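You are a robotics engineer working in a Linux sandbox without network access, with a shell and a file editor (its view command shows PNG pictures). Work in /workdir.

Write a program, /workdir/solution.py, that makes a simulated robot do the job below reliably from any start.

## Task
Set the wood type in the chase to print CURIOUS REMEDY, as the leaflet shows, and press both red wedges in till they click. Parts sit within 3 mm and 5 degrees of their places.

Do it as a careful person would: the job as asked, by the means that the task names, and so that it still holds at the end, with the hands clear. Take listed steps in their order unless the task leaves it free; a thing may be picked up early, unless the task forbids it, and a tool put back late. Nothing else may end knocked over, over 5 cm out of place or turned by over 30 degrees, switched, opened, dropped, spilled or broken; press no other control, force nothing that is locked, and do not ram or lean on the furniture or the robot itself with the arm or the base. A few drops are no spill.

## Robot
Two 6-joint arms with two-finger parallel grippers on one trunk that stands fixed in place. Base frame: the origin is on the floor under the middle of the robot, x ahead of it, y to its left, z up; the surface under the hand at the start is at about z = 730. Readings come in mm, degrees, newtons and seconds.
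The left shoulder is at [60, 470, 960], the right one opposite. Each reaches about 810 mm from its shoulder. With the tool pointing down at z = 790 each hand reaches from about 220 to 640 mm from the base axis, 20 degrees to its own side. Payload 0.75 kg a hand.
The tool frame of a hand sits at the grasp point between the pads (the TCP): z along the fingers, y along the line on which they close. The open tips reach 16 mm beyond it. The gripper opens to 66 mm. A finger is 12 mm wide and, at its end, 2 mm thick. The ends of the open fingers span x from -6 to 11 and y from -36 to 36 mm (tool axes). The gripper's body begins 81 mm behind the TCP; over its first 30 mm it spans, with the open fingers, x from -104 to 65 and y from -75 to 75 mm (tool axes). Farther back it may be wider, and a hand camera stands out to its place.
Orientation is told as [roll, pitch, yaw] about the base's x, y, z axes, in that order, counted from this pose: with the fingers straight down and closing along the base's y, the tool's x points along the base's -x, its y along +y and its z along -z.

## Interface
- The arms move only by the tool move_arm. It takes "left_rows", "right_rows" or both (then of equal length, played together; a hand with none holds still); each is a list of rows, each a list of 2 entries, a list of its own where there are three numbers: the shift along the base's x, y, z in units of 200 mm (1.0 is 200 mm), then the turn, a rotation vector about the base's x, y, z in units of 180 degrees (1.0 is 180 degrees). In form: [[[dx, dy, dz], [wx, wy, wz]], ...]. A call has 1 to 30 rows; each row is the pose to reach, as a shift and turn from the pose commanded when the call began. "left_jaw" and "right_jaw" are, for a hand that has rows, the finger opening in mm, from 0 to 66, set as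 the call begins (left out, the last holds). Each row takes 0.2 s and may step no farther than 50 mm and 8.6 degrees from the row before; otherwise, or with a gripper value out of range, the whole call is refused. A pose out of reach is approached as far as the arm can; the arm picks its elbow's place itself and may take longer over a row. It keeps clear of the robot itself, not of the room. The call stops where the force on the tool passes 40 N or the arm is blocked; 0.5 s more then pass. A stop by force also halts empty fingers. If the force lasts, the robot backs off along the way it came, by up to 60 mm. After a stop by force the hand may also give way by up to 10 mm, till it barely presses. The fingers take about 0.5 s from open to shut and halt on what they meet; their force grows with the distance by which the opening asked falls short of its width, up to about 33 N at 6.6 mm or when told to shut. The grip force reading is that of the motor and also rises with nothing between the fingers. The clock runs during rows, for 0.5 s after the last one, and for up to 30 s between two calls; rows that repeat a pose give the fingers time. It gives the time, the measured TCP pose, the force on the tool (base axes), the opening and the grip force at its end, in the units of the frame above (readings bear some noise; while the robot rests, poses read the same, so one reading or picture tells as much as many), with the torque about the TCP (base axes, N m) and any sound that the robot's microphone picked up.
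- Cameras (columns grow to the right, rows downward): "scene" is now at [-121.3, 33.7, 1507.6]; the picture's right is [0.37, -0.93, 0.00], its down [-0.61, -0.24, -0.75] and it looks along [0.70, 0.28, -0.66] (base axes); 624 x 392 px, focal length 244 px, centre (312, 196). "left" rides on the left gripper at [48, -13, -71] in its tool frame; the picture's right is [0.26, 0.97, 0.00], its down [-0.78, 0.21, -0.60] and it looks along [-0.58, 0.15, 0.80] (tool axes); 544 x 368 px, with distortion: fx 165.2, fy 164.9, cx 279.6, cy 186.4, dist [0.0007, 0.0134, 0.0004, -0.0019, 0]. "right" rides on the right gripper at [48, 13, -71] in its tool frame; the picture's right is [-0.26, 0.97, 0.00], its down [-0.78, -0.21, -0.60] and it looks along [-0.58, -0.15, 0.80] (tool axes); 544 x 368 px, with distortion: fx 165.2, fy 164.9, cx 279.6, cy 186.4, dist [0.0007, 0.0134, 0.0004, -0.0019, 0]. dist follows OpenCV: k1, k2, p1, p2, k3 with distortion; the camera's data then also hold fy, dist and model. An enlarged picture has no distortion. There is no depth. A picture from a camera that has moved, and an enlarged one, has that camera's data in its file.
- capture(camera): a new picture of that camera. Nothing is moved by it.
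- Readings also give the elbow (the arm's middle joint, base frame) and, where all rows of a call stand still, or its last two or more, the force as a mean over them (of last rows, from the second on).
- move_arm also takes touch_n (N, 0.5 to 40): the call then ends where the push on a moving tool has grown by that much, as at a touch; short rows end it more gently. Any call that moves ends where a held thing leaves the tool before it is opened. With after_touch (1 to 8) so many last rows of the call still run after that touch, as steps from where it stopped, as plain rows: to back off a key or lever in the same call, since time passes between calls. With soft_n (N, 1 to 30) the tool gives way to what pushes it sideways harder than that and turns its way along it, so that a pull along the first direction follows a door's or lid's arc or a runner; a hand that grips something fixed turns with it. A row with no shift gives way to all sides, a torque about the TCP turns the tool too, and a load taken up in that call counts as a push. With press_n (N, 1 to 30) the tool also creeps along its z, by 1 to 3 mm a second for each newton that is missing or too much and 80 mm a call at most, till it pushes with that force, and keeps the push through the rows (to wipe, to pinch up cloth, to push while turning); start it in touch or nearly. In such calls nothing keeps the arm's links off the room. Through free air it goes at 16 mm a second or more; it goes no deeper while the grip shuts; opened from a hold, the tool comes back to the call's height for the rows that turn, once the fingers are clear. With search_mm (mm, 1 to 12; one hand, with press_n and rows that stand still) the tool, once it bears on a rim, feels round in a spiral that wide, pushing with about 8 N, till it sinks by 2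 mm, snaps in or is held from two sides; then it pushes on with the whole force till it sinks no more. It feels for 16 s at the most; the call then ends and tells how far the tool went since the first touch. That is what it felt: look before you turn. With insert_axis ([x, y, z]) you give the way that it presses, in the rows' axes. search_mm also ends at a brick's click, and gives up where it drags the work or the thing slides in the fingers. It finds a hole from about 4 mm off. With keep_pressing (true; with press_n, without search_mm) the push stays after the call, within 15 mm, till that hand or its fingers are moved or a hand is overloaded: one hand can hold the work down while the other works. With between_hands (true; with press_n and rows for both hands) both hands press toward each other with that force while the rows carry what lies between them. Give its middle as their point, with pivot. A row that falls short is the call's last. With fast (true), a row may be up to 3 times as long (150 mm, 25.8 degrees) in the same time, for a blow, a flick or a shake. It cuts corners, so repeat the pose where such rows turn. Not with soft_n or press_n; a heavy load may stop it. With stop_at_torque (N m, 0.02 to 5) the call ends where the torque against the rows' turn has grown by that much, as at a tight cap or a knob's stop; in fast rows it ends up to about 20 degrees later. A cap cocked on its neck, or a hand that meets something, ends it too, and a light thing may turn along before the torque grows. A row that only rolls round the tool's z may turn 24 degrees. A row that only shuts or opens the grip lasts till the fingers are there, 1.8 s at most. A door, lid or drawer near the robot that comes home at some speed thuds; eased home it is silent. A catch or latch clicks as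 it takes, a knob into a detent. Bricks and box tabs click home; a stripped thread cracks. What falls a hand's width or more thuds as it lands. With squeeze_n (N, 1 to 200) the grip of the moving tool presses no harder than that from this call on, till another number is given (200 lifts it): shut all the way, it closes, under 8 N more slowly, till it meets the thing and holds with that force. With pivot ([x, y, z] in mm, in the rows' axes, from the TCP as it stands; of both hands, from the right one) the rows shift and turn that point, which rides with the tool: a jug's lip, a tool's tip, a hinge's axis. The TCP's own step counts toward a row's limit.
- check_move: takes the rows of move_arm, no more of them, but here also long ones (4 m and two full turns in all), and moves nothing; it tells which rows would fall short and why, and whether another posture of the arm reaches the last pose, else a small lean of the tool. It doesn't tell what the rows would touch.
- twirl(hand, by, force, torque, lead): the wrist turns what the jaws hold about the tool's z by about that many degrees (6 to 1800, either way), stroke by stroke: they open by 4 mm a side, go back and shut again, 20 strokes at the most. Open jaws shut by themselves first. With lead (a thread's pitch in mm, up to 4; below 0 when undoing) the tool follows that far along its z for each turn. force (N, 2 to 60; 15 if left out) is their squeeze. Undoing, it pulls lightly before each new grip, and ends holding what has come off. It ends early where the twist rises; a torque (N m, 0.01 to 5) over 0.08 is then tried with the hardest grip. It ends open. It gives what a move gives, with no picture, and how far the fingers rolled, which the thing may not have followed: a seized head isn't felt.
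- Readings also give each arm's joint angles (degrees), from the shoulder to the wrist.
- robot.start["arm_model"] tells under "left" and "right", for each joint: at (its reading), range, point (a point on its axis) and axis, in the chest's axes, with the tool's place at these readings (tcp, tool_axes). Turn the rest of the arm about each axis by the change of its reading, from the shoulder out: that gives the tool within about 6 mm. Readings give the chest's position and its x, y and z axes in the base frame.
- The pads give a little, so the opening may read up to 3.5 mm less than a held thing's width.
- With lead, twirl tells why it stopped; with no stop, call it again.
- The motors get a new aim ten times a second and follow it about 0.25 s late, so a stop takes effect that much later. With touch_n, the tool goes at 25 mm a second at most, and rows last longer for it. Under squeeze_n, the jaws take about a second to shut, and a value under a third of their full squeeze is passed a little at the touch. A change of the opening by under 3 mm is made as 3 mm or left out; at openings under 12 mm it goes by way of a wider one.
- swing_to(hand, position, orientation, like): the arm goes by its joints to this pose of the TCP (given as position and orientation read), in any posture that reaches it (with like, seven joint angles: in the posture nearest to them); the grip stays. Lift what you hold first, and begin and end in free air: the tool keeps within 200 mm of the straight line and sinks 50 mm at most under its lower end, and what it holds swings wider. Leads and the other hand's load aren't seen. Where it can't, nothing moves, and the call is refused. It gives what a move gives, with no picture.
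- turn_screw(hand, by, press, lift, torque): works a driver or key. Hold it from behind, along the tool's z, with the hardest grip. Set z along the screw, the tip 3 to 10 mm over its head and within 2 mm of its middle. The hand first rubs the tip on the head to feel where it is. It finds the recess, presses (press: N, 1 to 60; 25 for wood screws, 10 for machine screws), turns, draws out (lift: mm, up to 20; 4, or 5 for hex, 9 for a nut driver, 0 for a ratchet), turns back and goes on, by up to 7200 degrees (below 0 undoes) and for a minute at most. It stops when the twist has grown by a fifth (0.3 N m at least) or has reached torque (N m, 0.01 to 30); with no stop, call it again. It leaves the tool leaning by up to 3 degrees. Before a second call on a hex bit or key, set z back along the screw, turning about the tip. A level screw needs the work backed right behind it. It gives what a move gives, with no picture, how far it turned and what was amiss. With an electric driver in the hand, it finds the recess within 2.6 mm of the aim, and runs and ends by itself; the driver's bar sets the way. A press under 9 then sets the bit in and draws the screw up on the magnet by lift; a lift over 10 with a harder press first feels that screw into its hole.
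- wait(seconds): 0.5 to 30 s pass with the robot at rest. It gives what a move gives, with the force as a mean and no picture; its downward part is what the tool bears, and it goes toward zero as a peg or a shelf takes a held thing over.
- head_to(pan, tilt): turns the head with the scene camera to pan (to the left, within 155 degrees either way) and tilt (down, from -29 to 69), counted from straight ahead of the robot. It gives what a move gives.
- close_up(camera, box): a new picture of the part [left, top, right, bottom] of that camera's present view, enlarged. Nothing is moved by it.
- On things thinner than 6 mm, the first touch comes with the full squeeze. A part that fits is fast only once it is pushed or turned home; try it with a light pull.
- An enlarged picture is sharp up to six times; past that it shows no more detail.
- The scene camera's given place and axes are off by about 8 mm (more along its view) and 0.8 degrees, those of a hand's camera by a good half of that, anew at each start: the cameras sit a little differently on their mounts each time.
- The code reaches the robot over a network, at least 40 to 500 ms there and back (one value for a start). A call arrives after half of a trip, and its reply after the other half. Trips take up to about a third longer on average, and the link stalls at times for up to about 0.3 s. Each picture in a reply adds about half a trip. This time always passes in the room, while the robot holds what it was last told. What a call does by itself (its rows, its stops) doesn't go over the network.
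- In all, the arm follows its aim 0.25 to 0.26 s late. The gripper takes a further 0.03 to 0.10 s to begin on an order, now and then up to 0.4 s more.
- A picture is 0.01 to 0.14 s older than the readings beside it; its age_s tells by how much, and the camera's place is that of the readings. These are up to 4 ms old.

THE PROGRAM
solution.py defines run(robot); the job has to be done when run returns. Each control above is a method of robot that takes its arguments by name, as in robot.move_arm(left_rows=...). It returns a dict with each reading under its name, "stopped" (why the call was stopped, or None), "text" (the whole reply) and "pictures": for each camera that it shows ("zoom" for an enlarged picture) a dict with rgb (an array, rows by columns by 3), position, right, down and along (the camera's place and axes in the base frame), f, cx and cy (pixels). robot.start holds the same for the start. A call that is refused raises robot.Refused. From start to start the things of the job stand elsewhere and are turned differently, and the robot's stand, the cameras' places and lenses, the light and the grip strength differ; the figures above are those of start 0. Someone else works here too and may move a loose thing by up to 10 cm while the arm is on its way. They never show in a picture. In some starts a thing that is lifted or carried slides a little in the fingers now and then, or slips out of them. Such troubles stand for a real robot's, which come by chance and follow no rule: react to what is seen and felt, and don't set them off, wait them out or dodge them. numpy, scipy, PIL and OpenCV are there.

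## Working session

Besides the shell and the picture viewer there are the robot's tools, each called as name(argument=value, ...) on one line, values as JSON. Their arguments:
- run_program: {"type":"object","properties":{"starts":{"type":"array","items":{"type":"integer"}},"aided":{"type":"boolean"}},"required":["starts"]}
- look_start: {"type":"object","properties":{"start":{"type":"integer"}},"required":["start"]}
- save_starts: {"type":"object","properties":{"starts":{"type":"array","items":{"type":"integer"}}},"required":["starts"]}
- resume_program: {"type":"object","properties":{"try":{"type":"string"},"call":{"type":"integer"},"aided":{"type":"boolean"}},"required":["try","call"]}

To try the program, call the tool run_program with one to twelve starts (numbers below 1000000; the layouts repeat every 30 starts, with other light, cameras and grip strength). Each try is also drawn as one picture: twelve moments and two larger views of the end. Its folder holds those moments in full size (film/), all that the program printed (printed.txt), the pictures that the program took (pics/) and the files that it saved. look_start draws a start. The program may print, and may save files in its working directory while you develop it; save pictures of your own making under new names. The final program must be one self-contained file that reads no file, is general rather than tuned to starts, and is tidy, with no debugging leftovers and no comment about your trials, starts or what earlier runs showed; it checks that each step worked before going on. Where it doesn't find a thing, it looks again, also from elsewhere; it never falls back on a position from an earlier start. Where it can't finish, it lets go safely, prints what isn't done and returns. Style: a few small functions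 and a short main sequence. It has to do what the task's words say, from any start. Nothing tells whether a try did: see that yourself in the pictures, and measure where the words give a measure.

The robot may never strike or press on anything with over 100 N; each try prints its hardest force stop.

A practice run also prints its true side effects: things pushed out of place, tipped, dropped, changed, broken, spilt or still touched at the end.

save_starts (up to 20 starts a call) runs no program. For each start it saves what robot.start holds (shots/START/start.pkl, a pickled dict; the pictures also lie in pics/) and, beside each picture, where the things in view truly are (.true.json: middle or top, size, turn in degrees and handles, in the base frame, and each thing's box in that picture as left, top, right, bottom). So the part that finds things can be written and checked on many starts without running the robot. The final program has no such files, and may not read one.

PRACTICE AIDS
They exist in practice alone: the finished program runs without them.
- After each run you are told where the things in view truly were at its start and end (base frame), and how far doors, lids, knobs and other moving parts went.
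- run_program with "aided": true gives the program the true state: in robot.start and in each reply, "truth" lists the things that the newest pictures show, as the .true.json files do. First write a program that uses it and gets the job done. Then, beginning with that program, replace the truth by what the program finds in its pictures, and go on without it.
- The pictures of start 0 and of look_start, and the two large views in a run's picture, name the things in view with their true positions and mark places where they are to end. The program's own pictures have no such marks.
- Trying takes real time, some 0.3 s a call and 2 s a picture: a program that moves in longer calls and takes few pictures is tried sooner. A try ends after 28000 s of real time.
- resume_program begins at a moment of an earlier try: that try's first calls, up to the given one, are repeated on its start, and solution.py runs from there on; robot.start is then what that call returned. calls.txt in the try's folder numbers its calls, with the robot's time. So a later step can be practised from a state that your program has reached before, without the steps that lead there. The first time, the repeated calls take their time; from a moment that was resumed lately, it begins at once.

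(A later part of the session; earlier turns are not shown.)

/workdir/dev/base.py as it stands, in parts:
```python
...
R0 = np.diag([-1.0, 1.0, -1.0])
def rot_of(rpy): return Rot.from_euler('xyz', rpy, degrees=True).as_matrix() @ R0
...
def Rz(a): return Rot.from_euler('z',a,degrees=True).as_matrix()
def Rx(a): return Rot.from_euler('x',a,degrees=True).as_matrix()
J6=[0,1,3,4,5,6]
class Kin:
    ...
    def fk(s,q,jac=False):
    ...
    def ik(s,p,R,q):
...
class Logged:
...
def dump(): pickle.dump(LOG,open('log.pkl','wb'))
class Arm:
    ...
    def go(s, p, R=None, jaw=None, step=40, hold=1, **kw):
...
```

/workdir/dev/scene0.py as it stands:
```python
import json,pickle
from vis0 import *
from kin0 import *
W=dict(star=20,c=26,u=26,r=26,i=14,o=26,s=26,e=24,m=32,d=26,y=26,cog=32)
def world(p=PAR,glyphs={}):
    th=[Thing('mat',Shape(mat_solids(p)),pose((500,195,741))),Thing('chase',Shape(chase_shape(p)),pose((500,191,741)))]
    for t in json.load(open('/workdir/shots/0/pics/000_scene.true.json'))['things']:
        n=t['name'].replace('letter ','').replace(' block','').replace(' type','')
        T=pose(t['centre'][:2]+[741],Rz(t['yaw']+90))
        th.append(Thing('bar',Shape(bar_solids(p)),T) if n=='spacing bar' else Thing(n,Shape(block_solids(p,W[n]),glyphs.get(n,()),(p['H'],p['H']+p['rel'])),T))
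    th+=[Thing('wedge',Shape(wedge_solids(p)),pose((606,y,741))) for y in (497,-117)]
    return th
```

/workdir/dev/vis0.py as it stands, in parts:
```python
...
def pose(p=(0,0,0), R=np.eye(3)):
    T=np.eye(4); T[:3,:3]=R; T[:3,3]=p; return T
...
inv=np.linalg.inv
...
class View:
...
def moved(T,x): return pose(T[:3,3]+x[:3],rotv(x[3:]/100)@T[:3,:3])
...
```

View /tmp/m.png

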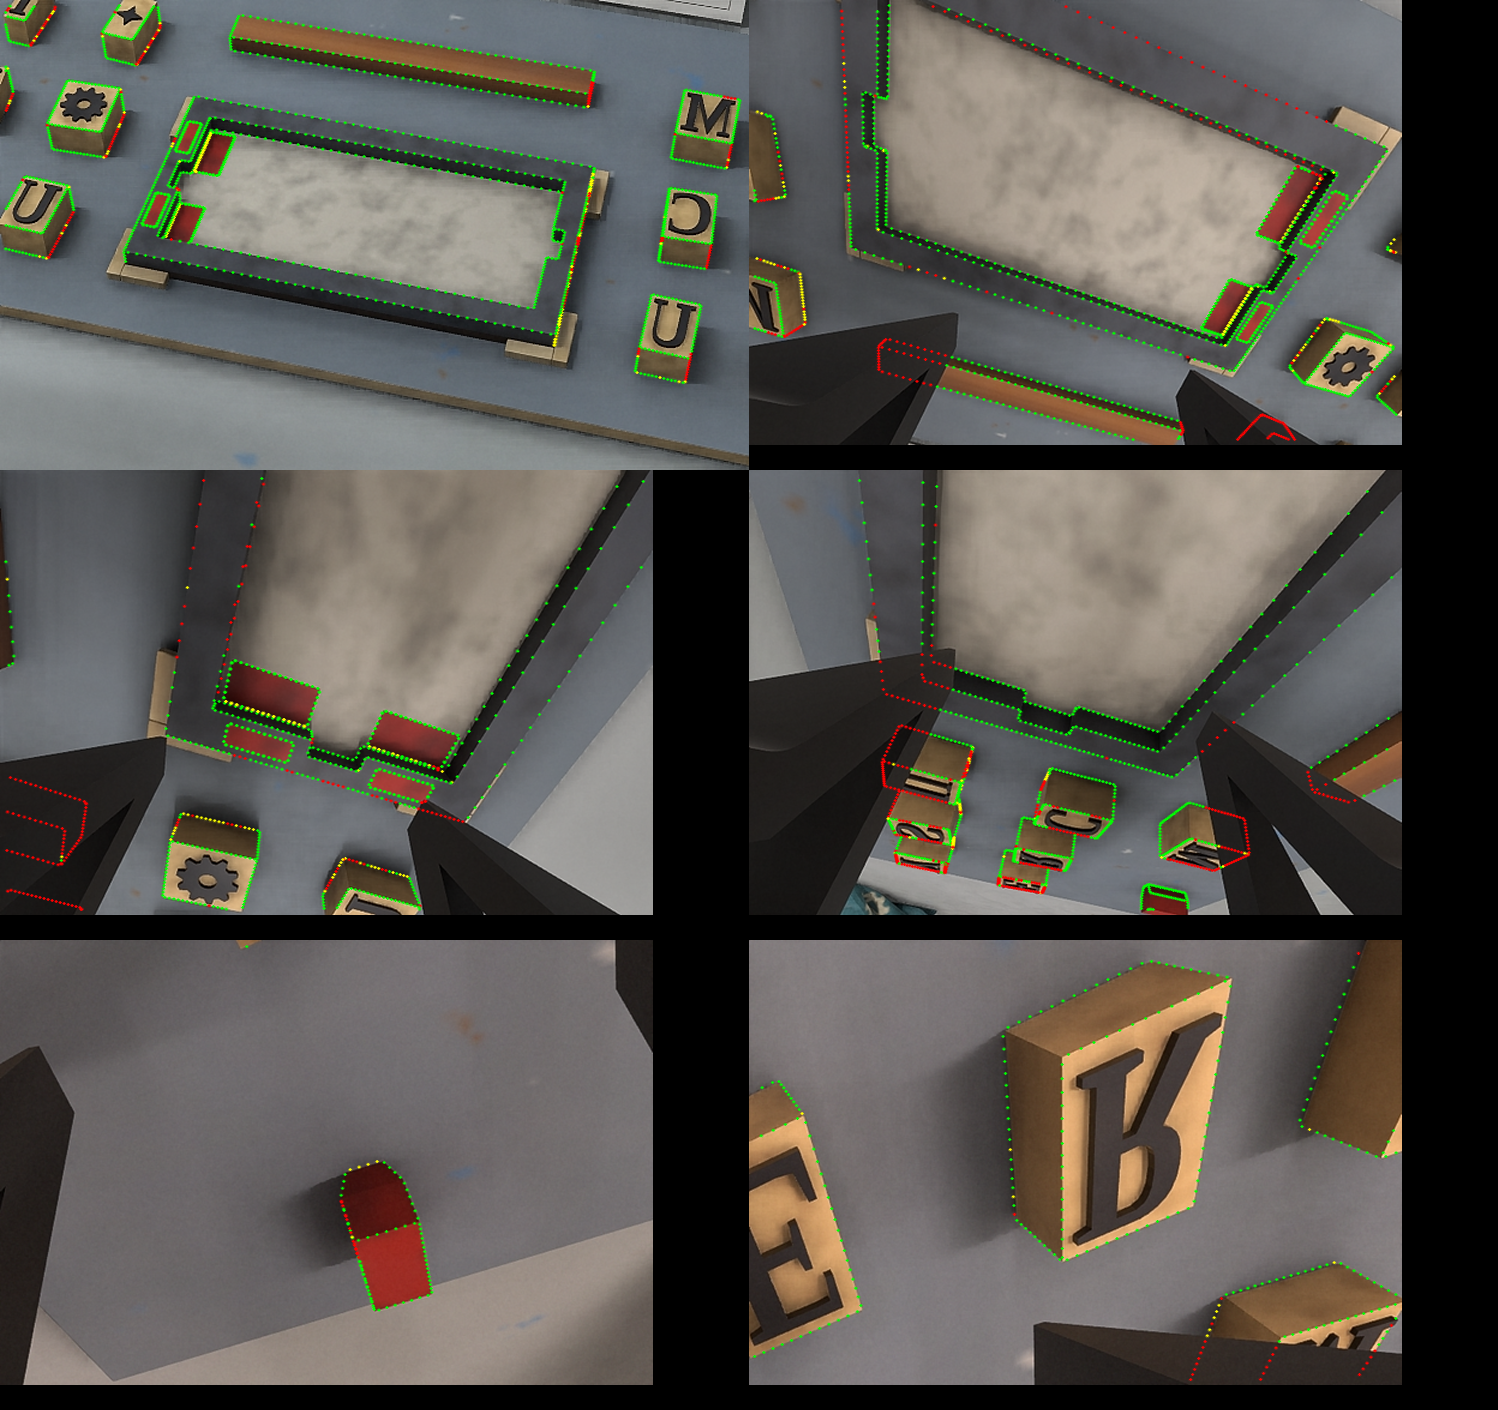

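```bash
cd /workdir; cat > dev/kcal.py <<'EOF'
import sys; sys.path.insert(0,'/workdir/dev')
from scene0 import *
from scipy.optimize import least_squares
np.set_printoptions(precision=2,suppress=True,linewidth=170)
LOG=pickle.load(open('/workdir/runs/006_start0/log.pkl','rb'))
p,th,VT=pickle.load(open('/workdir/dev/bundle.pkl','rb'))
st=LOG[0][2]; K=Kin(st,'left')
D=[]; qprev=K.q0
for i,(n,kw,r) in enumerate(LOG):
    if n=='move_arm' and 'left_rows' in kw:
        last=r
        q,_=K.ik(np.array(r['left_position']),rot_of(r['left_orientation']),np.radians(np.array(r['left_joint angles'])[J6]))
        qc,_=K.ik(r['cmd'][1],r['cmd'][2],q); dq=q-qprev; qprev=q
        pp,RR,J=K.fk(q,True); J[:3]/=1000
        tau=J.T@np.r_[r['left_wrist_force'],r['left_wrist_torque']]
        print(i,'move',np.degrees(dq).round(0),'cmd-q',np.degrees(qc-q),'tau',tau,'dp',r['cmd'][1]-pp)
    if n=='capture' and kw['camera']=='left':
        v=View(r['pictures']['left'])
        D.append((q,dq,qc-q,VT[i][0],v.T0,pose(*K.fk(q)),i))
M0=inv(D[0][5])@D[0][4]; print(M0)
def tw(A,B): return np.r_[A[:3,3]-B[:3,3],100*Rot.from_matrix(A[:3,:3]@B[:3,:3].T).as_rotvec()]
def grav(q):
    pp,RR,J=K.fk(q,True); A=J[3:].T
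    # rough gravity torque: masses at the wrist and the tool
    w=pp-200*RR[:,2]; g=pp-110*RR[:,2]
    out=np.zeros(6)
    for j in range(6):
        lin=lambda X: J[:3,j]+np.cross(A[j],X-pp)
        out[j]=-(lin(g)[2]*0.8+(lin(w)[2]*1.0 if j<3 else 0))/500
    return out
def model(x,d,use):
    q,dq,e=d[:3]
    qq=q+x[:6]/100+use[0]*x[18:24]/100*grav(q)+use[1]*x[24:30]/100*np.sign(e)+use[2]*x[30:36]/100*q
    return moved(np.eye(4),x[12:18]*use[3])@pose(*K.fk(qq))@M0@moved(np.eye(4),x[6:12])
for use in [(0,0,0,0),(0,0,0,1),(1,0,0,0),(0,1,0,0),(0,0,1,0),(1,1,0,0),(1,1,1,1)]:
    sig=np.r_[[5]*6,[4]*3,[1]*3,[3]*3,[1]*3,[3]*18]
    f=lambda x: np.r_[np.concatenate([tw(model(x,d,use),d[3]) for d in D]),.2*x/sig]
    s=least_squares(f,np.zeros(36)); r=s.fun[:-36].reshape(-1,6)
    print(use,'rms',r.std(0),'\n  off',s.x[:6]*.573,'mount',s.x[6:12],'base',s.x[12:18],'\n  grav',s.x[18:24]*.573,'lash',s.x[24:30]*.573,'scale',s.x[30:36])
print(r)
EOF
python3 dev/kcal.py
```

```text
2 move [-25. -39.  40.   0.  -3. -25.] cmd-q [-0.47 -0.12  0.76 -0.18 -0.42 -0.54] tau [-0.13  0.02 -1.82 -0.18 -1.44  0.02] dp [-1.8  2.8 -3.4]
9 move [-10.  49. -23.   0. -25. -11.] cmd-q [ 0.38  0.62 -0.83 -0.46 -0.12  0.66] tau [ 0.51  0.74  2.82  0.09  1.73 -0.03] dp [ 4.5 -1.2 -1.2]
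12 move [ 9.  0. -0. -0.  0.  9.] cmd-q [ 0.07  0.4  -0.48 -0.4  -0.2   0.31] tau [ 0.17  0.02  0.21  0.05  0.22 -0.03] dp [ 2.9  0.4 -1. ]
15 move [ 8.  1. -2. -0.  0.  8.] cmd-q [ 0.29  0.87 -1.47 -0.36  0.66  0.91] tau [-0.06  0.69  2.99 -0.03  1.66  0.01] dp [ 4.8 -2.3 -0.5]
18 move [ -2.  13. -25.  -0.  11.  -1.] cmd-q [ 0.07  0.6  -1.13 -0.33  0.58  0.2 ] tau [0.24 0.96 3.65 0.13 2.39 0.01] dp [ 2.9 -0.1 -0.1]
21 move [-7. -0.  2.  0. -1. -7.] cmd-q [ 0.25 -0.74 -0.53 -0.4   0.19  0.23] tau [-0.13  0.26 -2.73 -0.11 -2.16 -0.03] dp [ 4.3 -1.2  9.1]
24 move [-7. -0. -0.  0.  0. -7.] cmd-q [ 0.35 -0.64 -0.41 -0.47  0.01  0.35] tau [-0.48  1.95  2.   -0.25  0.66 -0.04] dp [ 4.1 -1.3  7.6]
27 move [ -2.   4. -10.  -1.   5.  87.] cmd-q [-0.64  0.54 -0.93  0.92 -0.01 -0.58] tau [-0.19  1.31  3.57  0.06  2.34  0.02] dp [ 3.2  3.5 -0.6]
30 move [ 7.  0.  0. -0. -0.  7.] cmd-q [-0.49 -0.54  0.59  1.08 -0.65 -0.49] tau [-0.28 -1.13 -2.01 -0.02 -1.1   0.04] dp [0.4 1.1 2.1]
33 move [ 7.  0. -0. -0.  0.  7.] cmd-q [-0.82  0.18 -0.77  1.2  -0.16 -0.77] tau [0.02 1.04 2.03 0.11 1.23 0.03] dp [4.6 3.3 2. ]
36 move [14. -9. 16. -0. -6. 14.] cmd-q [-0.97 -1.65  0.57  1.28 -0.96 -1.18] tau [-0.02 -0.09 -3.63 -0.   -2.56 -0.02] dp [ 5.1  2.6 11.4]
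39 move [11.  3. -8. -0.  4. 11.] cmd-q [-0.9  -0.02 -0.19  1.3  -0.9  -0.91] tau [0.01 0.85 3.44 0.06 2.26 0.01] dp [5.6 1.1 1. ]
42 move [ 1.  4. -2. 14. -9. -6.] cmd-q [-0.66 -0.57  0.77  2.24 -1.39 -2.19] tau [ 0.28  0.58  2.9  -0.25  2.19 -0.06] dp [ 2.9 -1.2  3.4]
45 move [ -3.  -2. -14. -13.  23. -87.] cmd-q [-0.2  -0.94 -1.12  0.09  0.62 -0.41] tau [ 0.42  2.1   0.07  0.22 -1.13  0.03] dp [ 4.1 -0.5 14.6]
48 move [ -8.  -2.  20.   0. -19.  -9.] cmd-q [ 0.22 -0.02 -0.73 -0.04  0.11  0.25] tau [ 0.03 -0.71 -2.69 -0.08 -1.64 -0.05] dp [ 3.  -3.2  3.5]
51 move [ 10.   9. -17.  14.  -0.   4.] cmd-q [ 0.11  0.53 -1.2   0.15  0.62  0.21] tau [ 0.01 -0.32  1.41 -0.19  1.48 -0.04] dp [ 1.3 -2.9  1. ]
54 move [  1.  -3.   9.   2.  -3. -90.] cmd-q [ 0.66 -2.07  0.91 -1.22 -1.37  0.57] tau [-0.14  0.23 -2.95  0.13 -2.42 -0.05] dp [ 2.4 -4.2 14.8]
57 move [ -9. -11.  15.   2.  -2. -11.] cmd-q [ 0.47 -1.37  0.31 -1.02 -1.48  0.8 ] tau [-0.59  0.81 -2.59 -0.02 -2.25 -0.04] dp [ 5.  -2.7 10. ]
60 move [ -1.  -0.   2. -16.   2.   8.] cmd-q [ 0.38 -0.4  -0.42 -1.45 -0.83  1.05] tau [-0.11  0.29 -1.    0.02 -0.97  0.  ] dp [ 6.5 -1.5  5.1]
63 move [ 21.  11. -20.   9. -20. 109.] cmd-q [ 0.04  0.51 -1.45 -0.01  0.5   0.  ] tau [0.4  0.6  2.97 0.04 2.05 0.07] dp [ 2.9 -3.7  2.9]
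67 move [ -5.   3.  -1.  -8. -16.   4.] cmd-q [ 0.25  0.59 -1.86 -0.11  0.94  0.36] tau [-0.33 -0.1   2.15  0.02  1.47  0.06] dp [ 2.2 -5.5  4. ]
70 move [-12. -42.  36.  -3.  46. -18.] cmd-q [-0.11 -0.71 -0.04 -0.29  0.88 -0.31] tau [ 0.41  0.14 -3.07  0.28 -2.36  0.02] dp [-1.7  2.7  4.9]
83 move [ 11.  24.  -6.  -9. -25.  16.] cmd-q [ 0.34  0.54 -0.68  0.07  0.11  0.27] tau [-0.37  0.45  3.01  0.11  1.89  0.05] dp [ 0.4 -4.  -1.4]
84 move [ 0.  0. -0.  0. -0. -0.] cmd-q [ 0.34  0.52 -0.62  0.05  0.21  0.28] tau [-0.45  0.44  2.75  0.07  1.72  0.04] dp [-0.1 -3.5 -1.6]
87 move [-0.  0. -0. -0. -0.  0.] cmd-q [ 0.35  0.45 -0.53  0.16  0.4   0.12] tau [-0.5  -0.69  0.65 -0.05  0.76  0.06] dp [-1.1 -3.1 -1.5]
90 move [ 0.  0.  0. -0.  0.  0.] cmd-q [ 0.32  0.44 -0.54  0.28  0.2   0.  ] tau [-0.38  0.44  2.73  0.03  1.5  -0.  ] dp [-0.6 -3.6 -1.3]
93 move [ 0.  0. -0.  0.  0. -0.] cmd-q [ 0.3   0.38 -0.39  0.08  0.1   0.04] tau [-0.16  0.54  2.11 -0.01  1.23 -0.03] dp [-0.6 -2.9 -1.4]
96 move [-0. -0. -0.  0. -0. -0.] cmd-q [ 0.36  0.39 -0.36  0.04  0.21  0.23] tau [-0.31 -0.2   1.91 -0.02  1.17 -0.01] dp [-1.3 -2.8 -1.7]
[[  0.26  -0.78  -0.58  47.97]
 [  0.97   0.21   0.16 -13.1 ]
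 [ -0.    -0.6    0.8  -71.36]
 [  0.     0.     0.     1.  ]]
(0, 0, 0, 0) rms [1.47 4.88 1.12 3.3  1.3  0.93] 
  off [-0.65 -2.41  2.25  2.46 -2.11  1.36] mount [ -0.26 -10.37   3.85  -0.62  -0.65  -0.59] base [0. 0. 0. 0. 0. 0.] 
  grav [0. 0. 0. 0. 0. 0.] lash [0. 0. 0. 0. 0. 0.] scale [0. 0. 0. 0. 0. 0.]
(0, 0, 0, 1) rms [0.97 3.83 0.5  3.2  1.27 0.85] 
  off [-0.11  0.84 -0.64  3.   -2.58  0.94] mount [ -0.82 -13.51   7.29  -0.72  -0.19  -0.2 ] base [-1.99  2.68 17.63 -0.18 -0.38  1.18] 
  grav [0. 0. 0. 0. 0. 0.] lash [0. 0. 0. 0. 0. 0.] scale [0. 0. 0. 0. 0. 0.]
(1, 0, 0, 0) rms [1.66 4.74 0.57 2.96 0.77 1.09] 
  off [-0.77 -5.79  1.06  2.58 -1.56  1.27] mount [ -0.67 -16.27  11.13  -0.52  -0.59  -0.53] base [ 0. -0. -0. -0.  0.  0.] 
  grav [-0.    1.18  1.53 26.28 19.67 -0.05] lash [0. 0. 0. 0. 0. 0.] scale [0. 0. 0. 0. 0. 0.]
(0, 1, 0, 0) rms [1.4  4.24 1.26 3.24 1.44 1.11] 
  off [-0.8  -2.38  1.9   2.58 -1.57  1.06] mount [  1.61 -11.9    5.06  -1.11  -0.82  -0.77] base [-0. -0.  0. -0.  0.  0.] 
  grav [-0. -0.  0. -0. -0. -0.] lash [0.39 0.   0.16 0.61 0.01 0.56] scale [0. 0. 0. 0. 0. 0.]
(0, 0, 1, 0) rms [0.94 3.52 0.57 2.84 0.84 1.54] 
  off [-1.5  -4.53  4.44  3.27  2.21  0.79] mount [ -0.85 -18.11  14.03  -1.3   -0.38  -0.32] base [-0.  0.  0. -0. -0. -0.] 
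  grav [ 0. -0. -0. -0.  0. -0.] lash [-0.  0.  0. -0.  0.  0.] scale [ 2.53  1.28 -2.43 -9.83 -5.47 -0.2 ]
(1, 1, 0, 0) rms [1.42 4.2  0.73 2.92 0.9  1.33] 
  off [-0.91 -6.28  2.08  2.7  -1.02  1.01] mount [  1.29 -17.62  12.11  -0.97  -0.72  -0.68] base [-0. -0. -0.  0. -0. -0.] 
  grav [ 0.    1.5   0.02 23.23 21.49 -0.02] lash [ 0.38  0.01  0.16  0.54 -0.06  0.46] scale [0. 0. 0. 0. 0. 0.]
(1, 1, 1, 1) rms [0.68 3.37 0.52 2.84 0.93 1.39] 
  off [-1.03 -1.85  6.39  3.42  0.25  1.08] mount [  0.58 -22.42  18.25  -1.48  -0.3   -0.35] base [-0.    2.12 18.08 -0.15 -0.25  0.19] 
  grav [ 0.   -0.08 -2.49  2.72 14.4  -0.03] lash [ 0.19  0.06  0.11  0.04 -0.08 -0.17] scale [  1.38   0.09  -3.13 -10.76  -3.78  -0.74]
[[ -0.34  -0.36  -0.28  -0.04  -0.42   0.69]
 [ -0.6   -0.26  -0.37   0.03  -0.46   0.46]
 [ -0.55   0.05  -0.03   0.1   -0.65   0.08]
 [ -0.16  -0.4   -0.1    0.19  -0.65   0.2 ]
 [ -0.13  -0.62   0.48   0.09  -0.78   0.51]
 [  0.24  -0.34   0.1    0.07  -0.77   0.81]
 [  0.65   0.76  -0.    -0.42   0.27   0.8 ]
 [  0.69   0.27  -0.59  -0.1    1.06   0.72]
 [  1.51   0.1   -0.3    0.07   0.92   0.37]
 [ -0.45   0.53  -0.34   0.24   0.88  -0.03]
 [  0.4   -0.07   0.74   0.26   0.77  -0.57]
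 [ -0.25  -3.57  -0.73   2.99   0.61  -2.14]
 [ -0.32   1.86  -1.18  -0.11  -1.31   0.6 ]
 [ -1.7   -0.07   0.61   0.21  -0.84  -0.36]
 [ -1.73  -3.62  -1.14   2.91  -0.83  -1.7 ]
 [  0.11  -1.15   0.33   2.08  -0.32  -1.04]
 [  0.19  -1.15   0.37   1.79  -0.61  -1.1 ]
 [  0.33   0.96   0.54  -0.64  -0.45   0.79]
 [  0.77  -6.98   0.46   3.86   0.87  -2.24]
 [ -0.09  14.18   0.83 -12.67  -2.74  -5.33]
 [  0.26   0.02   0.16   0.07   0.75   0.55]
 [  0.35  -0.02   0.03   0.17   0.91   0.59]
 [  0.16   0.01  -0.1    0.17   0.76   0.6 ]
 [  0.23  -0.26   0.04   0.29   0.8    0.56]
 [  0.44   0.1    0.4    0.13   0.88   0.56]]
```

```bash
cd /workdir; sed -i "s/        print(i,'move'/        0 and print(i,'move'/; s/^M0=inv/D=[d for d in D if d[6] not in (68,)]\nM0=inv/" dev/kcal.py; python3 dev/kcal.py | tail -48
```

```text
 [  0.97   0.21   0.16 -13.1 ]
 [ -0.    -0.6    0.8  -71.36]
 [  0.     0.     0.     1.  ]]
(0, 0, 0, 0) rms [1.42 2.91 0.53 0.34 0.3  0.19] 
  off [-0.71 -1.72  2.69  2.97 -3.46  1.01] mount [-0.16 -4.88 -1.9  -0.69 -0.88 -0.74] base [0. 0. 0. 0. 0. 0.] 
  grav [0. 0. 0. 0. 0. 0.] lash [0. 0. 0. 0. 0. 0.] scale [0. 0. 0. 0. 0. 0.]
(0, 0, 0, 1) rms [0.23 0.15 0.21 0.09 0.16 0.07] 
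  off [ 0.22  0.01 -0.38  3.13 -2.53  0.79] mount [-0.77 -3.52 -3.97 -0.63 -0.56 -0.46] base [-3.78  0.68 -0.13 -0.08  0.27  2.  ] 
  grav [0. 0. 0. 0. 0. 0.] lash [0. 0. 0. 0. 0. 0.] scale [0. 0. 0. 0. 0. 0.]
(1, 0, 0, 0) rms [0.84 2.73 0.7  0.38 0.38 0.23] 
  off [-0.78 -0.41 -2.48  3.01 -3.7   0.91] mount [-0.48 -6.06 -1.22 -0.43 -0.72 -0.6 ] base [ 0. -0. -0.  0.  0.  0.] 
  grav [-0.   -0.91  5.8  -0.34 -1.19 -0.01] lash [0. 0. 0. 0. 0. 0.] scale [0. 0. 0. 0. 0. 0.]
(0, 1, 0, 0) rms [1.42 2.11 0.71 0.67 0.49 0.5 ] 
  off [-0.8  -1.71  2.44  2.96 -2.9   0.8 ] mount [ 0.73 -5.79 -0.69 -1.29 -1.28 -1.06] base [ 0.  0. -0. -0.  0.  0.] 
  grav [ 0. -0.  0.  0. -0. -0.] lash [0.26 0.   0.09 0.69 0.04 0.52] scale [0. 0. 0. 0. 0. 0.]
(0, 0, 1, 0) rms [0.37 0.47 0.65 0.43 0.38 0.57] 
  off [-1.3  -1.41  5.18  3.39 -3.65  0.61] mount [-0.66 -6.03 -0.82 -0.77 -0.59 -0.47] base [-0. -0. -0.  0.  0. -0.] 
  grav [ 0.  0.  0.  0.  0. -0.] lash [-0.  0. -0. -0. -0. -0.] scale [ 2.13 -1.71 -2.65 -1.88 -0.06  0.08]
(1, 1, 0, 0) rms [0.84 2.13 0.71 0.68 0.48 0.4 ] 
  off [-0.85 -1.08 -1.52  3.02 -3.15  0.77] mount [ 0.42 -6.89 -0.02 -0.99 -1.07 -0.89] base [ 0.  0.  0.  0.  0. -0.] 
  grav [-0.   -0.52  4.47 -3.28  0.4  -0.  ] lash [0.24 0.02 0.07 0.6  0.01 0.36] scale [0. 0. 0. 0. 0. 0.]
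(1, 1, 1, 1) rms [0.19 0.14 0.16 0.08 0.13 0.07] 
  off [ 0.34  0.45 -1.28  3.17 -2.61  0.76] mount [-0.87 -4.11 -3.15 -0.68 -0.57 -0.46] base [-4.13  1.3   1.   -0.01  0.44  2.21] 
  grav [ 0.   -0.5   1.04 -0.21 -0.47 -0.  ] lash [-0.01  0.02  0.01  0.    0.02 -0.02] scale [ 0.02  0.79  0.13 -0.65 -0.09  0.01]
[[ 0.05  0.11  0.11 -0.02  0.09 -0.03]
 [ 0.12  0.01 -0.11 -0.09 -0.    0.06]
 [ 0.01  0.21  0.28 -0.11  0.06 -0.04]
 [ 0.17  0.16  0.11 -0.    0.01  0.04]
 [ 0.08 -0.11  0.07 -0.03  0.07  0.08]
 [ 0.12  0.14 -0.18  0.01  0.13  0.11]
 [-0.64  0.    0.18 -0.22 -0.41 -0.1 ]
 [ 0.17 -0.27 -0.15  0.02  0.07  0.06]
 [ 0.16 -0.22 -0.21  0.08  0.1  -0.02]
 [ 0.09  0.07 -0.11 -0.    0.01  0.03]
 [ 0.12  0.16  0.2   0.    0.17 -0.05]
 [ 0.32  0.02  0.1   0.11  0.15 -0.07]
 [ 0.06 -0.13 -0.17  0.03 -0.04 -0.04]
 [-0.31  0.19  0.12 -0.04 -0.09 -0.13]
 [ 0.06  0.01 -0.02  0.09  0.13 -0.15]
 [ 0.1   0.02  0.08  0.05  0.   -0.  ]
 [-0.3  -0.02 -0.08  0.03 -0.14 -0.08]
 [-0.06 -0.27  0.17  0.02 -0.06  0.05]
 [-0.1  -0.13  0.11  0.1   0.15 -0.09]
 [-0.05  0.05 -0.04 -0.14 -0.19  0.03]
 [-0.02  0.05 -0.18 -0.05 -0.05  0.06]
 [-0.16  0.03 -0.31 -0.03 -0.19  0.06]
 [-0.06 -0.23 -0.16  0.08 -0.14  0.05]
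 [ 0.1   0.16  0.19 -0.09 -0.06  0.05]]
```

```bash
cd /workdir; cat dev/base.py > solution.py; cat >> solution.py <<'EOF'
def run(robot):
    robot=Logged(robot)
    L = Arm(robot,'left'); L.cR=R0.copy()
    R=Rx(-10)@Rz(90)@R0
    c=np.array([510.,180,800])
    L.go(c+[0,0,60],R)
    L.go(c,R)
    for k in range(4):
        r=robot.wait(seconds=1)
    for ax in range(3):
        e=np.eye(3)[ax]
        for v in list(np.arange(1,7)*.7)+list(np.arange(5,-7,-1)*.7)+list(np.arange(-5,1)*.7):
            L.go(c+v*e,R,hold=0)
    for k in range(4):
        r=robot.wait(seconds=2)
    for k in range(4):
        L.go(c,R,hold=5)
    for d in ([10,0,0],[0,10,0],[0,0,10],[0,0,-10],[0,0,20],[0,0,0]):
        L.go(c+d,R,hold=0)
        L.go(c+d,R,hold=0)
        L.go(c+d,R,hold=4)
    dump()
EOF
cat > dev/ctl.py <<'EOF'
import sys; sys.path.insert(0,'/workdir/dev')
from scene0 import *
np.set_printoptions(precision=2,suppress=True,linewidth=200,formatter={'float':lambda v:'%6.2f'%v})
LOG=pickle.load(open(sys.argv[1]+'/log.pkl','rb'))
K=Kin(LOG[0][2],'left'); c=np.array([510.,180,800]); q0=None
for i,(n,kw,r) in enumerate(LOG):
    if n in('move_arm','wait'):
        if 'cmd' in r: cmd=r['cmd']
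        q,_=K.ik(np.array(r['left_position']),rot_of(r['left_orientation']),np.radians(np.array(r['left_joint angles'])[J6]))
        qc,_=K.ik(cmd[1],cmd[2],q)
        print('%3d'%i,n[:1],'%5.1f'%r['time_s'],cmd[1]-c,np.array(r['left_position'])-c,np.degrees(qc-q),np.array(r['left_wrist_force']).round(0).astype(int))
EOF
```

```text
(no output)
```

run_program(starts=[0], aided=true)

```text
start 0: the program ran to its end; ended at 110 s after 104 calls; force stops 0; side effects: none; picture: runs/007_start0/film.png
truly, at the start (base frame, mm): spacing bar middle [625.0, 195.0, 747.0], turned -89.0 degrees; star type block middle [606.0, 365.0, 753.0], turned 85.0 degrees; letter c block middle [528.0, 15.0, 753.0], turned -88.0 degrees; letter u block middle [450.0, 15.0, 753.0], turned -92.0 degrees; letter r block middle [528.0, -51.0, 753.0], turned -83.0 degrees; letter i block middle [606.0, 431.0, 753.0], turned -94.0 degrees; letter o block middle [528.0, 497.0, 753.0], turned -97.0 degrees; letter u block middle [450.0, 365.0, 753.0], turned -92.0 degrees; letter s block middle [450.0, -51.0, 753.0], turned 97.0 degrees; letter r block middle [528.0, 431.0, 753.0], turned -84.0 degrees; letter e block middle [450.0, 431.0, 753.0], turned 85.0 degrees; letter m block middle [606.0, 15.0, 753.0], turned -91.0 degrees; letter e block middle [528.0, -117.0, 753.0], turned -83.0 degrees; letter d block middle [450.0, 497.0, 753.0], turned 96.0 degrees; letter y block middle [450.0, -117.0, 753.0], turned -88.0 degrees; cog type block middle [528.0, 365.0, 753.0], turned -88.0 degrees
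truly, at the end (base frame, mm): spacing bar middle [625.0, 195.0, 747.0], turned -89.0 degrees; star type block middle [606.0, 365.0, 753.0], turned 85.0 degrees; letter c block middle [528.0, 15.0, 753.0], turned -88.0 degrees; letter u block middle [450.0, 15.0, 753.0], turned -92.0 degrees; letter r block middle [528.0, -51.0, 753.0], turned -83.0 degrees; letter i block middle [606.0, 431.0, 753.0], turned -94.0 degrees; letter o block middle [528.0, 497.0, 753.0], turned -97.0 degrees; letter u block middle [450.0, 365.0, 753.0], turned -92.0 degrees; letter s block middle [450.0, -51.0, 753.0], turned 97.0 degrees; letter r block middle [528.0, 431.0, 753.0], turned -84.0 degrees; letter e block middle [450.0, 431.0, 753.0], turned 85.0 degrees; letter m block middle [606.0, 15.0, 753.0], turned -91.0 degrees; letter e block middle [528.0, -117.0, 753.0], turned -83.0 degrees; letter d block middle [450.0, 497.0, 753.0], turned 96.0 degrees; letter y block middle [450.0, -117.0, 753.0], turned -88.0 degrees; cog type block middle [528.0, 365.0, 753.0], turned -88.0 degrees
```

```bash
cd /workdir; python3 dev/ctl.py runs/007_start0
```

```text
  1 m   3.3 [  0.00   0.00  60.00] [ -1.40   2.50  60.90] [ -0.05  -0.28   0.82   0.72  -1.74  -0.32] [-10   6   1]
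  2 m   4.5 [  0.00   0.00   0.00] [ -1.10   1.10   4.70] [ -0.18   0.41   0.31   0.84  -1.20  -0.73] [1 0 2]
  3 w   6.2 [  0.00   0.00   0.00] [ -1.90   1.30   3.30] [ -0.21   0.43  -0.02   0.81  -0.89  -0.69] [-2  1  3]
  4 w   7.8 [  0.00   0.00   0.00] [ -2.10   1.30   2.90] [ -0.20   0.36   0.02   0.76  -0.95  -0.65] [-1  0  2]
  5 w   9.5 [  0.00   0.00   0.00] [ -2.30   1.40   2.90] [ -0.20   0.41  -0.06   0.76  -0.91  -0.64] [0 1 3]
  6 w  11.1 [  0.00   0.00   0.00] [ -2.50   1.40   2.60] [ -0.24   0.38  -0.07   0.86  -0.92  -0.74] [-2  1  3]
  7 m  11.9 [  0.70   0.00   0.00] [ -2.60   1.50   0.80] [ -0.24   0.23  -0.17   0.74  -0.86  -0.63] [-7  5  3]
  8 m  12.8 [  1.40   0.00   0.00] [ -2.90   1.50   0.30] [ -0.30   0.26  -0.31   0.78  -0.88  -0.61] [-11   6   1]
  9 m  13.6 [  2.10   0.00   0.00] [ -2.80   1.30   0.60] [ -0.35   0.36  -0.44   0.77  -0.86  -0.55] [-12   4   1]
 10 m  14.4 [  2.80   0.00   0.00] [ -2.00   0.80   0.40] [ -0.40   0.27  -0.32   0.78  -0.88  -0.59] [-10   6   2]
 11 m  15.3 [  3.50   0.00   0.00] [ -1.80   0.70   0.80] [ -0.43   0.39  -0.46   0.78  -0.86  -0.63] [-10   5   1]
 12 m  16.1 [  4.20   0.00   0.00] [  1.00   1.00   0.50] [ -0.26   0.08   0.07   0.69  -1.04  -0.54] [-11   6   2]
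 13 m  16.9 [  3.50   0.00   0.00] [  1.10   1.00   0.60] [ -0.21  -0.06   0.35   0.69  -1.21  -0.42] [-6  4  2]
 14 m  17.8 [  2.80   0.00   0.00] [  1.20   1.00   0.50] [ -0.17  -0.19   0.59   0.71  -1.30  -0.50] [-6  3  2]
 15 m  18.6 [  2.10   0.00   0.00] [  1.20   1.00   0.40] [ -0.13  -0.32   0.81   0.72  -1.40  -0.48] [-2  1  2]
 16 m  19.5 [  1.40   0.00   0.00] [  1.30   1.00   0.40] [ -0.11  -0.39   0.95   0.77  -1.38  -0.49] [ 2 -1  2]
 17 m  20.3 [  0.70   0.00   0.00] [  0.30   1.70  -1.10] [ -0.07  -0.50   0.86   0.81  -1.32  -0.45] [ 5 -2  1]
 18 m  21.1 [  0.00   0.00   0.00] [ -0.10   1.60  -1.60] [ -0.07  -0.61   0.96   0.81  -1.32  -0.44] [ 4 -3  2]
 19 m  22.0 [ -0.70   0.00   0.00] [ -1.90   2.40  -3.50] [ -0.05  -0.67   0.68   0.79  -1.19  -0.47] [ 7 -4  0]
 20 m  22.8 [ -1.40   0.00   0.00] [ -3.20   3.10  -5.10] [ -0.01  -0.81   0.61   0.77  -1.22  -0.39] [ 7 -4 -2]
 21 m  23.7 [ -2.10   0.00   0.00] [ -3.30   3.00  -5.10] [  0.02  -0.91   0.82   0.78  -1.32  -0.39] [ 8 -4 -1]
 22 m  24.5 [ -2.80   0.00   0.00] [ -4.10   3.30  -5.60] [  0.04  -0.92   0.72   0.77  -1.22  -0.35] [ 8 -5 -2]
 23 m  25.4 [ -3.50   0.00   0.00] [ -5.10   3.80  -6.60] [  0.06  -1.01   0.68   0.81  -1.23  -0.34] [ 9 -5 -1]
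 24 m  26.3 [ -4.20   0.00   0.00] [ -7.60   4.00  -9.20] [ -0.03  -1.18   0.48   0.84  -1.20  -0.39] [11 -6 -3]
 25 m  27.1 [ -3.50   0.00   0.00] [ -7.60   3.90  -9.00] [ -0.10  -1.00   0.18   0.88  -0.98  -0.46] [ 3 -2 -3]
 26 m  28.0 [ -2.80   0.00   0.00] [ -7.60   3.80  -8.70] [ -0.13  -0.93   0.09   0.83  -1.06  -0.46] [-4  3 -3]
 27 m  28.8 [ -2.10   0.00   0.00] [ -7.60   3.60  -8.60] [ -0.15  -0.80  -0.15   0.72  -0.90  -0.41] [-3  2 -2]
 28 m  29.6 [ -1.40   0.00   0.00] [ -6.60   3.10  -7.10] [ -0.20  -0.68  -0.05   0.79  -1.02  -0.53] [-5  3 -2]
 29 m  30.5 [ -0.70   0.00   0.00] [ -5.50   2.40  -5.60] [ -0.25  -0.53  -0.03   0.80  -0.97  -0.50] [-6  3 -2]
 30 m  31.3 [  0.00   0.00   0.00] [ -5.30   2.30  -5.40] [ -0.29  -0.44  -0.17   0.80  -0.92  -0.53] [-6  4 -1]
 31 m  32.1 [  0.00   0.70   0.00] [ -5.20   2.20  -5.30] [ -0.36  -0.52   0.01   0.81  -1.01  -0.62] [-6  3  0]
 32 m  33.0 [  0.00   1.40   0.00] [ -4.50   2.90  -5.40] [ -0.29  -0.61   0.17   0.71  -1.03  -0.50] [-2  2 -1]
 33 m  33.8 [  0.00   2.10   0.00] [ -4.10   3.60  -5.40] [ -0.29  -0.62   0.18   0.76  -0.95  -0.53] [-2  1 -2]
 34 m  34.6 [  0.00   2.80   0.00] [ -4.10   3.70  -5.40] [ -0.34  -0.67   0.29   0.77  -0.99  -0.60] [ 4 -2 -2]
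 35 m  35.5 [  0.00   3.50   0.00] [ -4.40   3.90  -5.50] [ -0.39  -0.74   0.39   0.73  -1.11  -0.63] [ 8 -4 -2]
 36 m  36.5 [  0.00   4.20   0.00] [ -4.50   3.90  -5.50] [ -0.46  -0.79   0.48   0.75  -1.14  -0.72] [ 9 -5 -2]
 37 m  37.3 [  0.00   3.50   0.00] [ -4.50   4.00  -5.50] [ -0.39  -0.71   0.34   0.73  -1.08  -0.62] [ 8 -4 -2]
 38 m  38.2 [  0.00   2.80   0.00] [ -4.50   4.00  -5.50] [ -0.32  -0.65   0.21   0.72  -1.04  -0.54] [ 1 -1 -1]
 39 m  39.0 [  0.00   2.10   0.00] [ -4.50   4.00  -5.40] [ -0.25  -0.57   0.09   0.71  -1.00  -0.46] [ 2 -2 -1]
 40 m  39.9 [  0.00   1.40   0.00] [ -4.40   4.00  -5.30] [ -0.18  -0.52   0.00   0.70  -0.98  -0.38] [ 1 -1 -1]
 41 m  40.7 [  0.00   0.70   0.00] [ -4.30   3.90  -5.30] [ -0.11  -0.48  -0.07   0.69  -0.95  -0.30] [-5  3  0]
 42 m  41.5 [  0.00   0.00   0.00] [ -4.20   3.90  -5.10] [ -0.04  -0.40  -0.18   0.68  -0.92  -0.33] [-5  4  1]
 43 m  42.4 [  0.00  -0.70   0.00] [ -4.10   3.80  -5.00] [  0.00  -0.29  -0.37   0.72  -0.76  -0.29] [-5  4  0]
 44 m  43.2 [  0.00  -1.40   0.00] [ -3.90   3.60  -4.90] [  0.06  -0.27  -0.39   0.71  -0.77  -0.23] [-8  4  0]
 45 m  44.0 [  0.00  -2.10   0.00] [ -2.80   1.90  -2.90] [  0.04  -0.26   0.01   0.70  -1.04  -0.30] [-8  4  1]
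 46 m  44.9 [  0.00  -2.80   0.00] [ -2.70   0.70  -2.20] [  0.01  -0.17  -0.02   0.65  -0.96  -0.30] [-8  4  0]
 47 m  45.7 [  0.00  -3.50   0.00] [ -2.90   0.20  -2.00] [  0.02  -0.10  -0.12   0.64  -0.94  -0.29] [-6  4  0]
 48 m  46.5 [  0.00  -4.20   0.00] [ -1.40  -0.80   0.00] [  0.09  -0.09   0.29   0.62  -1.22  -0.27] [-9  5  1]
 49 m  47.4 [  0.00  -3.50   0.00] [ -1.40  -0.90   0.10] [ -0.01  -0.10   0.33   0.68  -1.15  -0.40] [-7  5  1]
 50 m  48.2 [  0.00  -2.80   0.00] [ -1.40  -0.90   0.00] [ -0.08  -0.18   0.45   0.69  -1.19  -0.48] [-1  1  1]
 51 m  49.1 [  0.00  -2.10   0.00] [ -1.40  -0.90   0.00] [ -0.14  -0.24   0.58   0.70  -1.24  -0.56] [-2  1  1]
 52 m  50.0 [  0.00  -1.40   0.00] [ -1.10  -1.00  -0.10] [ -0.22  -0.32   0.71   0.77  -1.18  -0.68] [ 4 -2  2]
 53 m  50.8 [  0.00  -0.70   0.00] [ -1.60  -0.80  -0.50] [ -0.28  -0.38   0.74   0.72  -1.24  -0.71] [ 5 -2  2]
 54 m  51.7 [  0.00   0.00   0.00] [ -1.90  -0.50  -0.90] [ -0.33  -0.41   0.70   0.72  -1.17  -0.75] [ 4 -2  1]
 55 m  52.5 [  0.00   0.00   0.70] [ -2.30  -0.30  -1.40] [ -0.35  -0.53   0.70   0.76  -1.19  -0.67] [ 2 -2  0]
 56 m  53.3 [  0.00   0.00   1.40] [ -2.40  -0.20  -1.40] [ -0.34  -0.57   0.63   0.74  -1.08  -0.64] [ 2 -2 -1]
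 57 m  54.2 [  0.00   0.00   2.10] [ -2.40  -0.30  -1.50] [ -0.35  -0.66   0.63   0.73  -0.99  -0.63] [ 6 -3 -1]
 58 m  55.1 [  0.00   0.00   2.80] [ -2.50  -0.20  -1.50] [ -0.33  -0.76   0.67   0.68  -1.02  -0.57] [ 6 -4 -2]
 59 m  55.9 [  0.00   0.00   3.50] [ -3.20   0.00  -1.60] [ -0.33  -0.76   0.50   0.61  -0.95  -0.51] [ 3 -2 -1]
 60 m  56.7 [  0.00   0.00   4.20] [ -3.80   0.50  -1.70] [ -0.34  -0.86   0.55   0.72  -1.15  -0.57] [-2  1 -2]
 61 m  57.6 [  0.00   0.00   3.50] [ -3.80   0.50  -1.50] [ -0.34  -0.78   0.57   0.73  -1.26  -0.60] [-1 -1 -1]
 62 m  58.4 [  0.00   0.00   2.80] [ -3.70   0.50  -1.40] [ -0.31  -0.69   0.56   0.63  -1.30  -0.52] [ 0  0 -1]
 63 m  59.3 [  0.00   0.00   2.10] [ -3.60   0.50  -1.40] [ -0.30  -0.64   0.61   0.64  -1.41  -0.54] [0 0 0]
 64 m  60.1 [  0.00   0.00   1.40] [ -3.30   0.40  -1.30] [ -0.31  -0.56   0.64   0.70  -1.41  -0.59] [ 4 -2  0]
 65 m  61.0 [  0.00   0.00   0.70] [ -3.00   0.60  -1.30] [ -0.30  -0.47   0.60   0.76  -1.39  -0.62] [ 0 -1  1]
 66 m  61.8 [  0.00   0.00   0.00] [ -2.60   0.40  -1.30] [ -0.30  -0.34   0.50   0.75  -1.18  -0.62] [ 4 -2  1]
 67 m  62.7 [  0.00   0.00  -0.70] [ -2.20   0.30  -1.30] [ -0.27  -0.26   0.49   0.70  -1.12  -0.58] [ 3 -2  1]
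 68 m  63.5 [  0.00   0.00  -1.40] [ -2.30   0.30  -1.40] [ -0.28  -0.19   0.47   0.71  -1.18  -0.59] [ 0 -1  0]
 69 m  64.4 [  0.00   0.00  -2.10] [ -2.30   0.30  -1.50] [ -0.31  -0.15   0.55   0.83  -1.32  -0.71] [ 2 -1  2]
 70 m  65.2 [  0.00   0.00  -2.80] [ -2.30   0.40  -1.60] [ -0.28  -0.14   0.66   0.79  -1.53  -0.68] [ 1 -1  0]
 71 m  66.1 [  0.00   0.00  -3.50] [ -2.10   0.30  -1.70] [ -0.27  -0.04   0.58   0.74  -1.42  -0.64] [ 2 -1  3]
 72 m  66.9 [  0.00   0.00  -4.20] [ -2.10   0.40  -2.80] [ -0.28  -0.01   0.44   0.78  -1.22  -0.65] [ 0 -1  2]
 73 m  67.8 [  0.00   0.00  -3.50] [ -2.10   0.40  -3.00] [ -0.28  -0.10   0.42   0.76  -1.11  -0.63] [-3  2  1]
 74 m  68.6 [  0.00   0.00  -2.80] [ -2.10   0.40  -3.00] [ -0.28  -0.17   0.40   0.76  -1.03  -0.61] [-4  2  2]
 75 m  69.4 [  0.00   0.00  -2.10] [ -2.10   0.40  -3.10] [ -0.28  -0.25   0.38   0.74  -0.93  -0.59] [-4  1  2]
 76 m  70.3 [  0.00   0.00  -1.40] [ -2.30   0.50  -3.10] [ -0.26  -0.33   0.39   0.69  -0.96  -0.53] [-2  2  0]
 77 m  71.1 [  0.00   0.00  -0.70] [ -2.30   0.50  -3.10] [ -0.26  -0.40   0.38   0.68  -0.87  -0.51] [-2  2  1]
 78 m  72.0 [  0.00   0.00   0.00] [ -2.60   0.60  -3.20] [ -0.30  -0.45   0.31   0.77  -0.79  -0.58] [0 0 0]
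 79 w  74.6 [  0.00   0.00   0.00] [ -2.60   0.70  -3.20] [ -0.27  -0.50   0.40   0.72  -0.93  -0.54] [-2  0 -1]
 80 w  77.2 [  0.00   0.00   0.00] [ -2.50   0.90  -3.20] [ -0.24  -0.49   0.39   0.72  -0.93  -0.51] [-1  1  1]
 81 w  79.9 [  0.00   0.00   0.00] [ -2.50   0.90  -3.20] [ -0.24  -0.49   0.39   0.72  -0.93  -0.51] [0 1 0]
 82 w  82.5 [  0.00   0.00   0.00] [ -2.50   1.00  -3.20] [ -0.24  -0.48   0.38   0.72  -0.93  -0.50] [0 0 0]
 83 m  84.3 [  0.00   0.00   0.00] [ -2.50   1.00  -3.30] [ -0.24  -0.49   0.37   0.72  -0.91  -0.50] [-1  1  0]
 84 m  86.2 [  0.00   0.00   0.00] [ -2.60   1.10  -3.30] [ -0.23  -0.47   0.32   0.72  -0.89  -0.49] [-2  0  1]
 85 m  88.0 [  0.00   0.00   0.00] [ -2.60   1.10  -3.30] [ -0.21  -0.53   0.43   0.67  -1.04  -0.46] [0 0 0]
 86 m  89.9 [  0.00   0.00   0.00] [ -2.60   1.10  -3.30] [ -0.21  -0.53   0.43   0.67  -1.04  -0.46] [ 0 -1  0]
 87 m  90.7 [ 10.00   0.00   0.00] [  5.80  -1.10  -0.50] [ -0.46  -0.07   0.13   0.54  -0.96  -0.74] [-10   6   2]
 88 m  91.6 [ 10.00   0.00   0.00] [  6.10  -1.00  -0.40] [ -0.43  -0.11   0.22   0.55  -1.01  -0.72] [-11   6   2]
 89 m  93.2 [ 10.00   0.00   0.00] [  6.10  -1.10  -0.20] [ -0.46  -0.04   0.12   0.59  -0.89  -0.77] [-9  5  2]
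 90 m  94.1 [  0.00  10.00   0.00] [ -5.10  10.70 -12.80] [ -0.42  -1.77   0.85   0.85  -1.24  -0.66] [12 -7 -5]
 91 m  94.9 [  0.00  10.00   0.00] [ -5.20  10.70 -12.40] [ -0.43  -1.71   0.81   0.85  -1.25  -0.77] [11 -6 -5]
 92 m  96.5 [  0.00  10.00   0.00] [ -5.20  10.80 -12.40] [ -0.41  -1.63   0.64   0.78  -1.05  -0.59] [12 -7 -4]
 93 m  97.4 [  0.00   0.00  10.00] [ -7.00   4.40  -6.20] [ -0.11  -1.71   0.02   0.56  -0.99  -0.37] [ 2  0 -7]
 94 m  98.2 [  0.00   0.00  10.00] [ -6.90   4.10  -5.70] [ -0.15  -1.65   0.01   0.62  -0.95  -0.45] [ 1  0 -6]
 95 m  99.8 [  0.00   0.00  10.00] [ -6.40   4.00  -4.90] [ -0.12  -1.58   0.03   0.57  -0.91  -0.40] [ 2  0 -6]
 96 m 100.7 [  0.00   0.00 -10.00] [ -1.90   2.20  -9.70] [ -0.11  -0.19   0.57   0.85  -1.53  -0.72] [-8  5  3]
 97 m 101.5 [  0.00   0.00 -10.00] [ -1.90   1.90 -10.30] [ -0.14  -0.28   0.61   0.85  -1.48  -0.74] [-7  6  3]
 98 m 103.2 [  0.00   0.00 -10.00] [ -1.70   1.70 -10.20] [ -0.14  -0.32   0.71   0.85  -1.54  -0.76] [-7  4  3]
 99 m 104.0 [  0.00   0.00  20.00] [ -6.40   3.40   4.30] [ -0.16  -1.73   0.14   0.50  -0.98  -0.29] [ 1  1 -6]
100 m 104.8 [  0.00   0.00  20.00] [ -6.40   3.40   4.80] [ -0.16  -1.68   0.16   0.51  -1.04  -0.30] [ 1  0 -5]
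101 m 106.5 [  0.00   0.00  20.00] [ -6.00   3.30   5.50] [ -0.16  -1.63   0.21   0.57  -1.05  -0.35] [ 1 -1 -5]
102 m 107.3 [  0.00   0.00   0.00] [ -0.10   1.00   4.40] [ -0.14   0.21   0.64   0.85  -1.33  -0.70] [ 1 -1  4]
103 m 108.2 [  0.00   0.00   0.00] [ -0.20   1.00   4.00] [ -0.14   0.19   0.60   0.85  -1.27  -0.70] [1 0 4]
104 m 109.8 [  0.00   0.00   0.00] [ -0.30   1.00   3.40] [ -0.15   0.14   0.55   0.84  -1.18  -0.68] [0 0 3]
```

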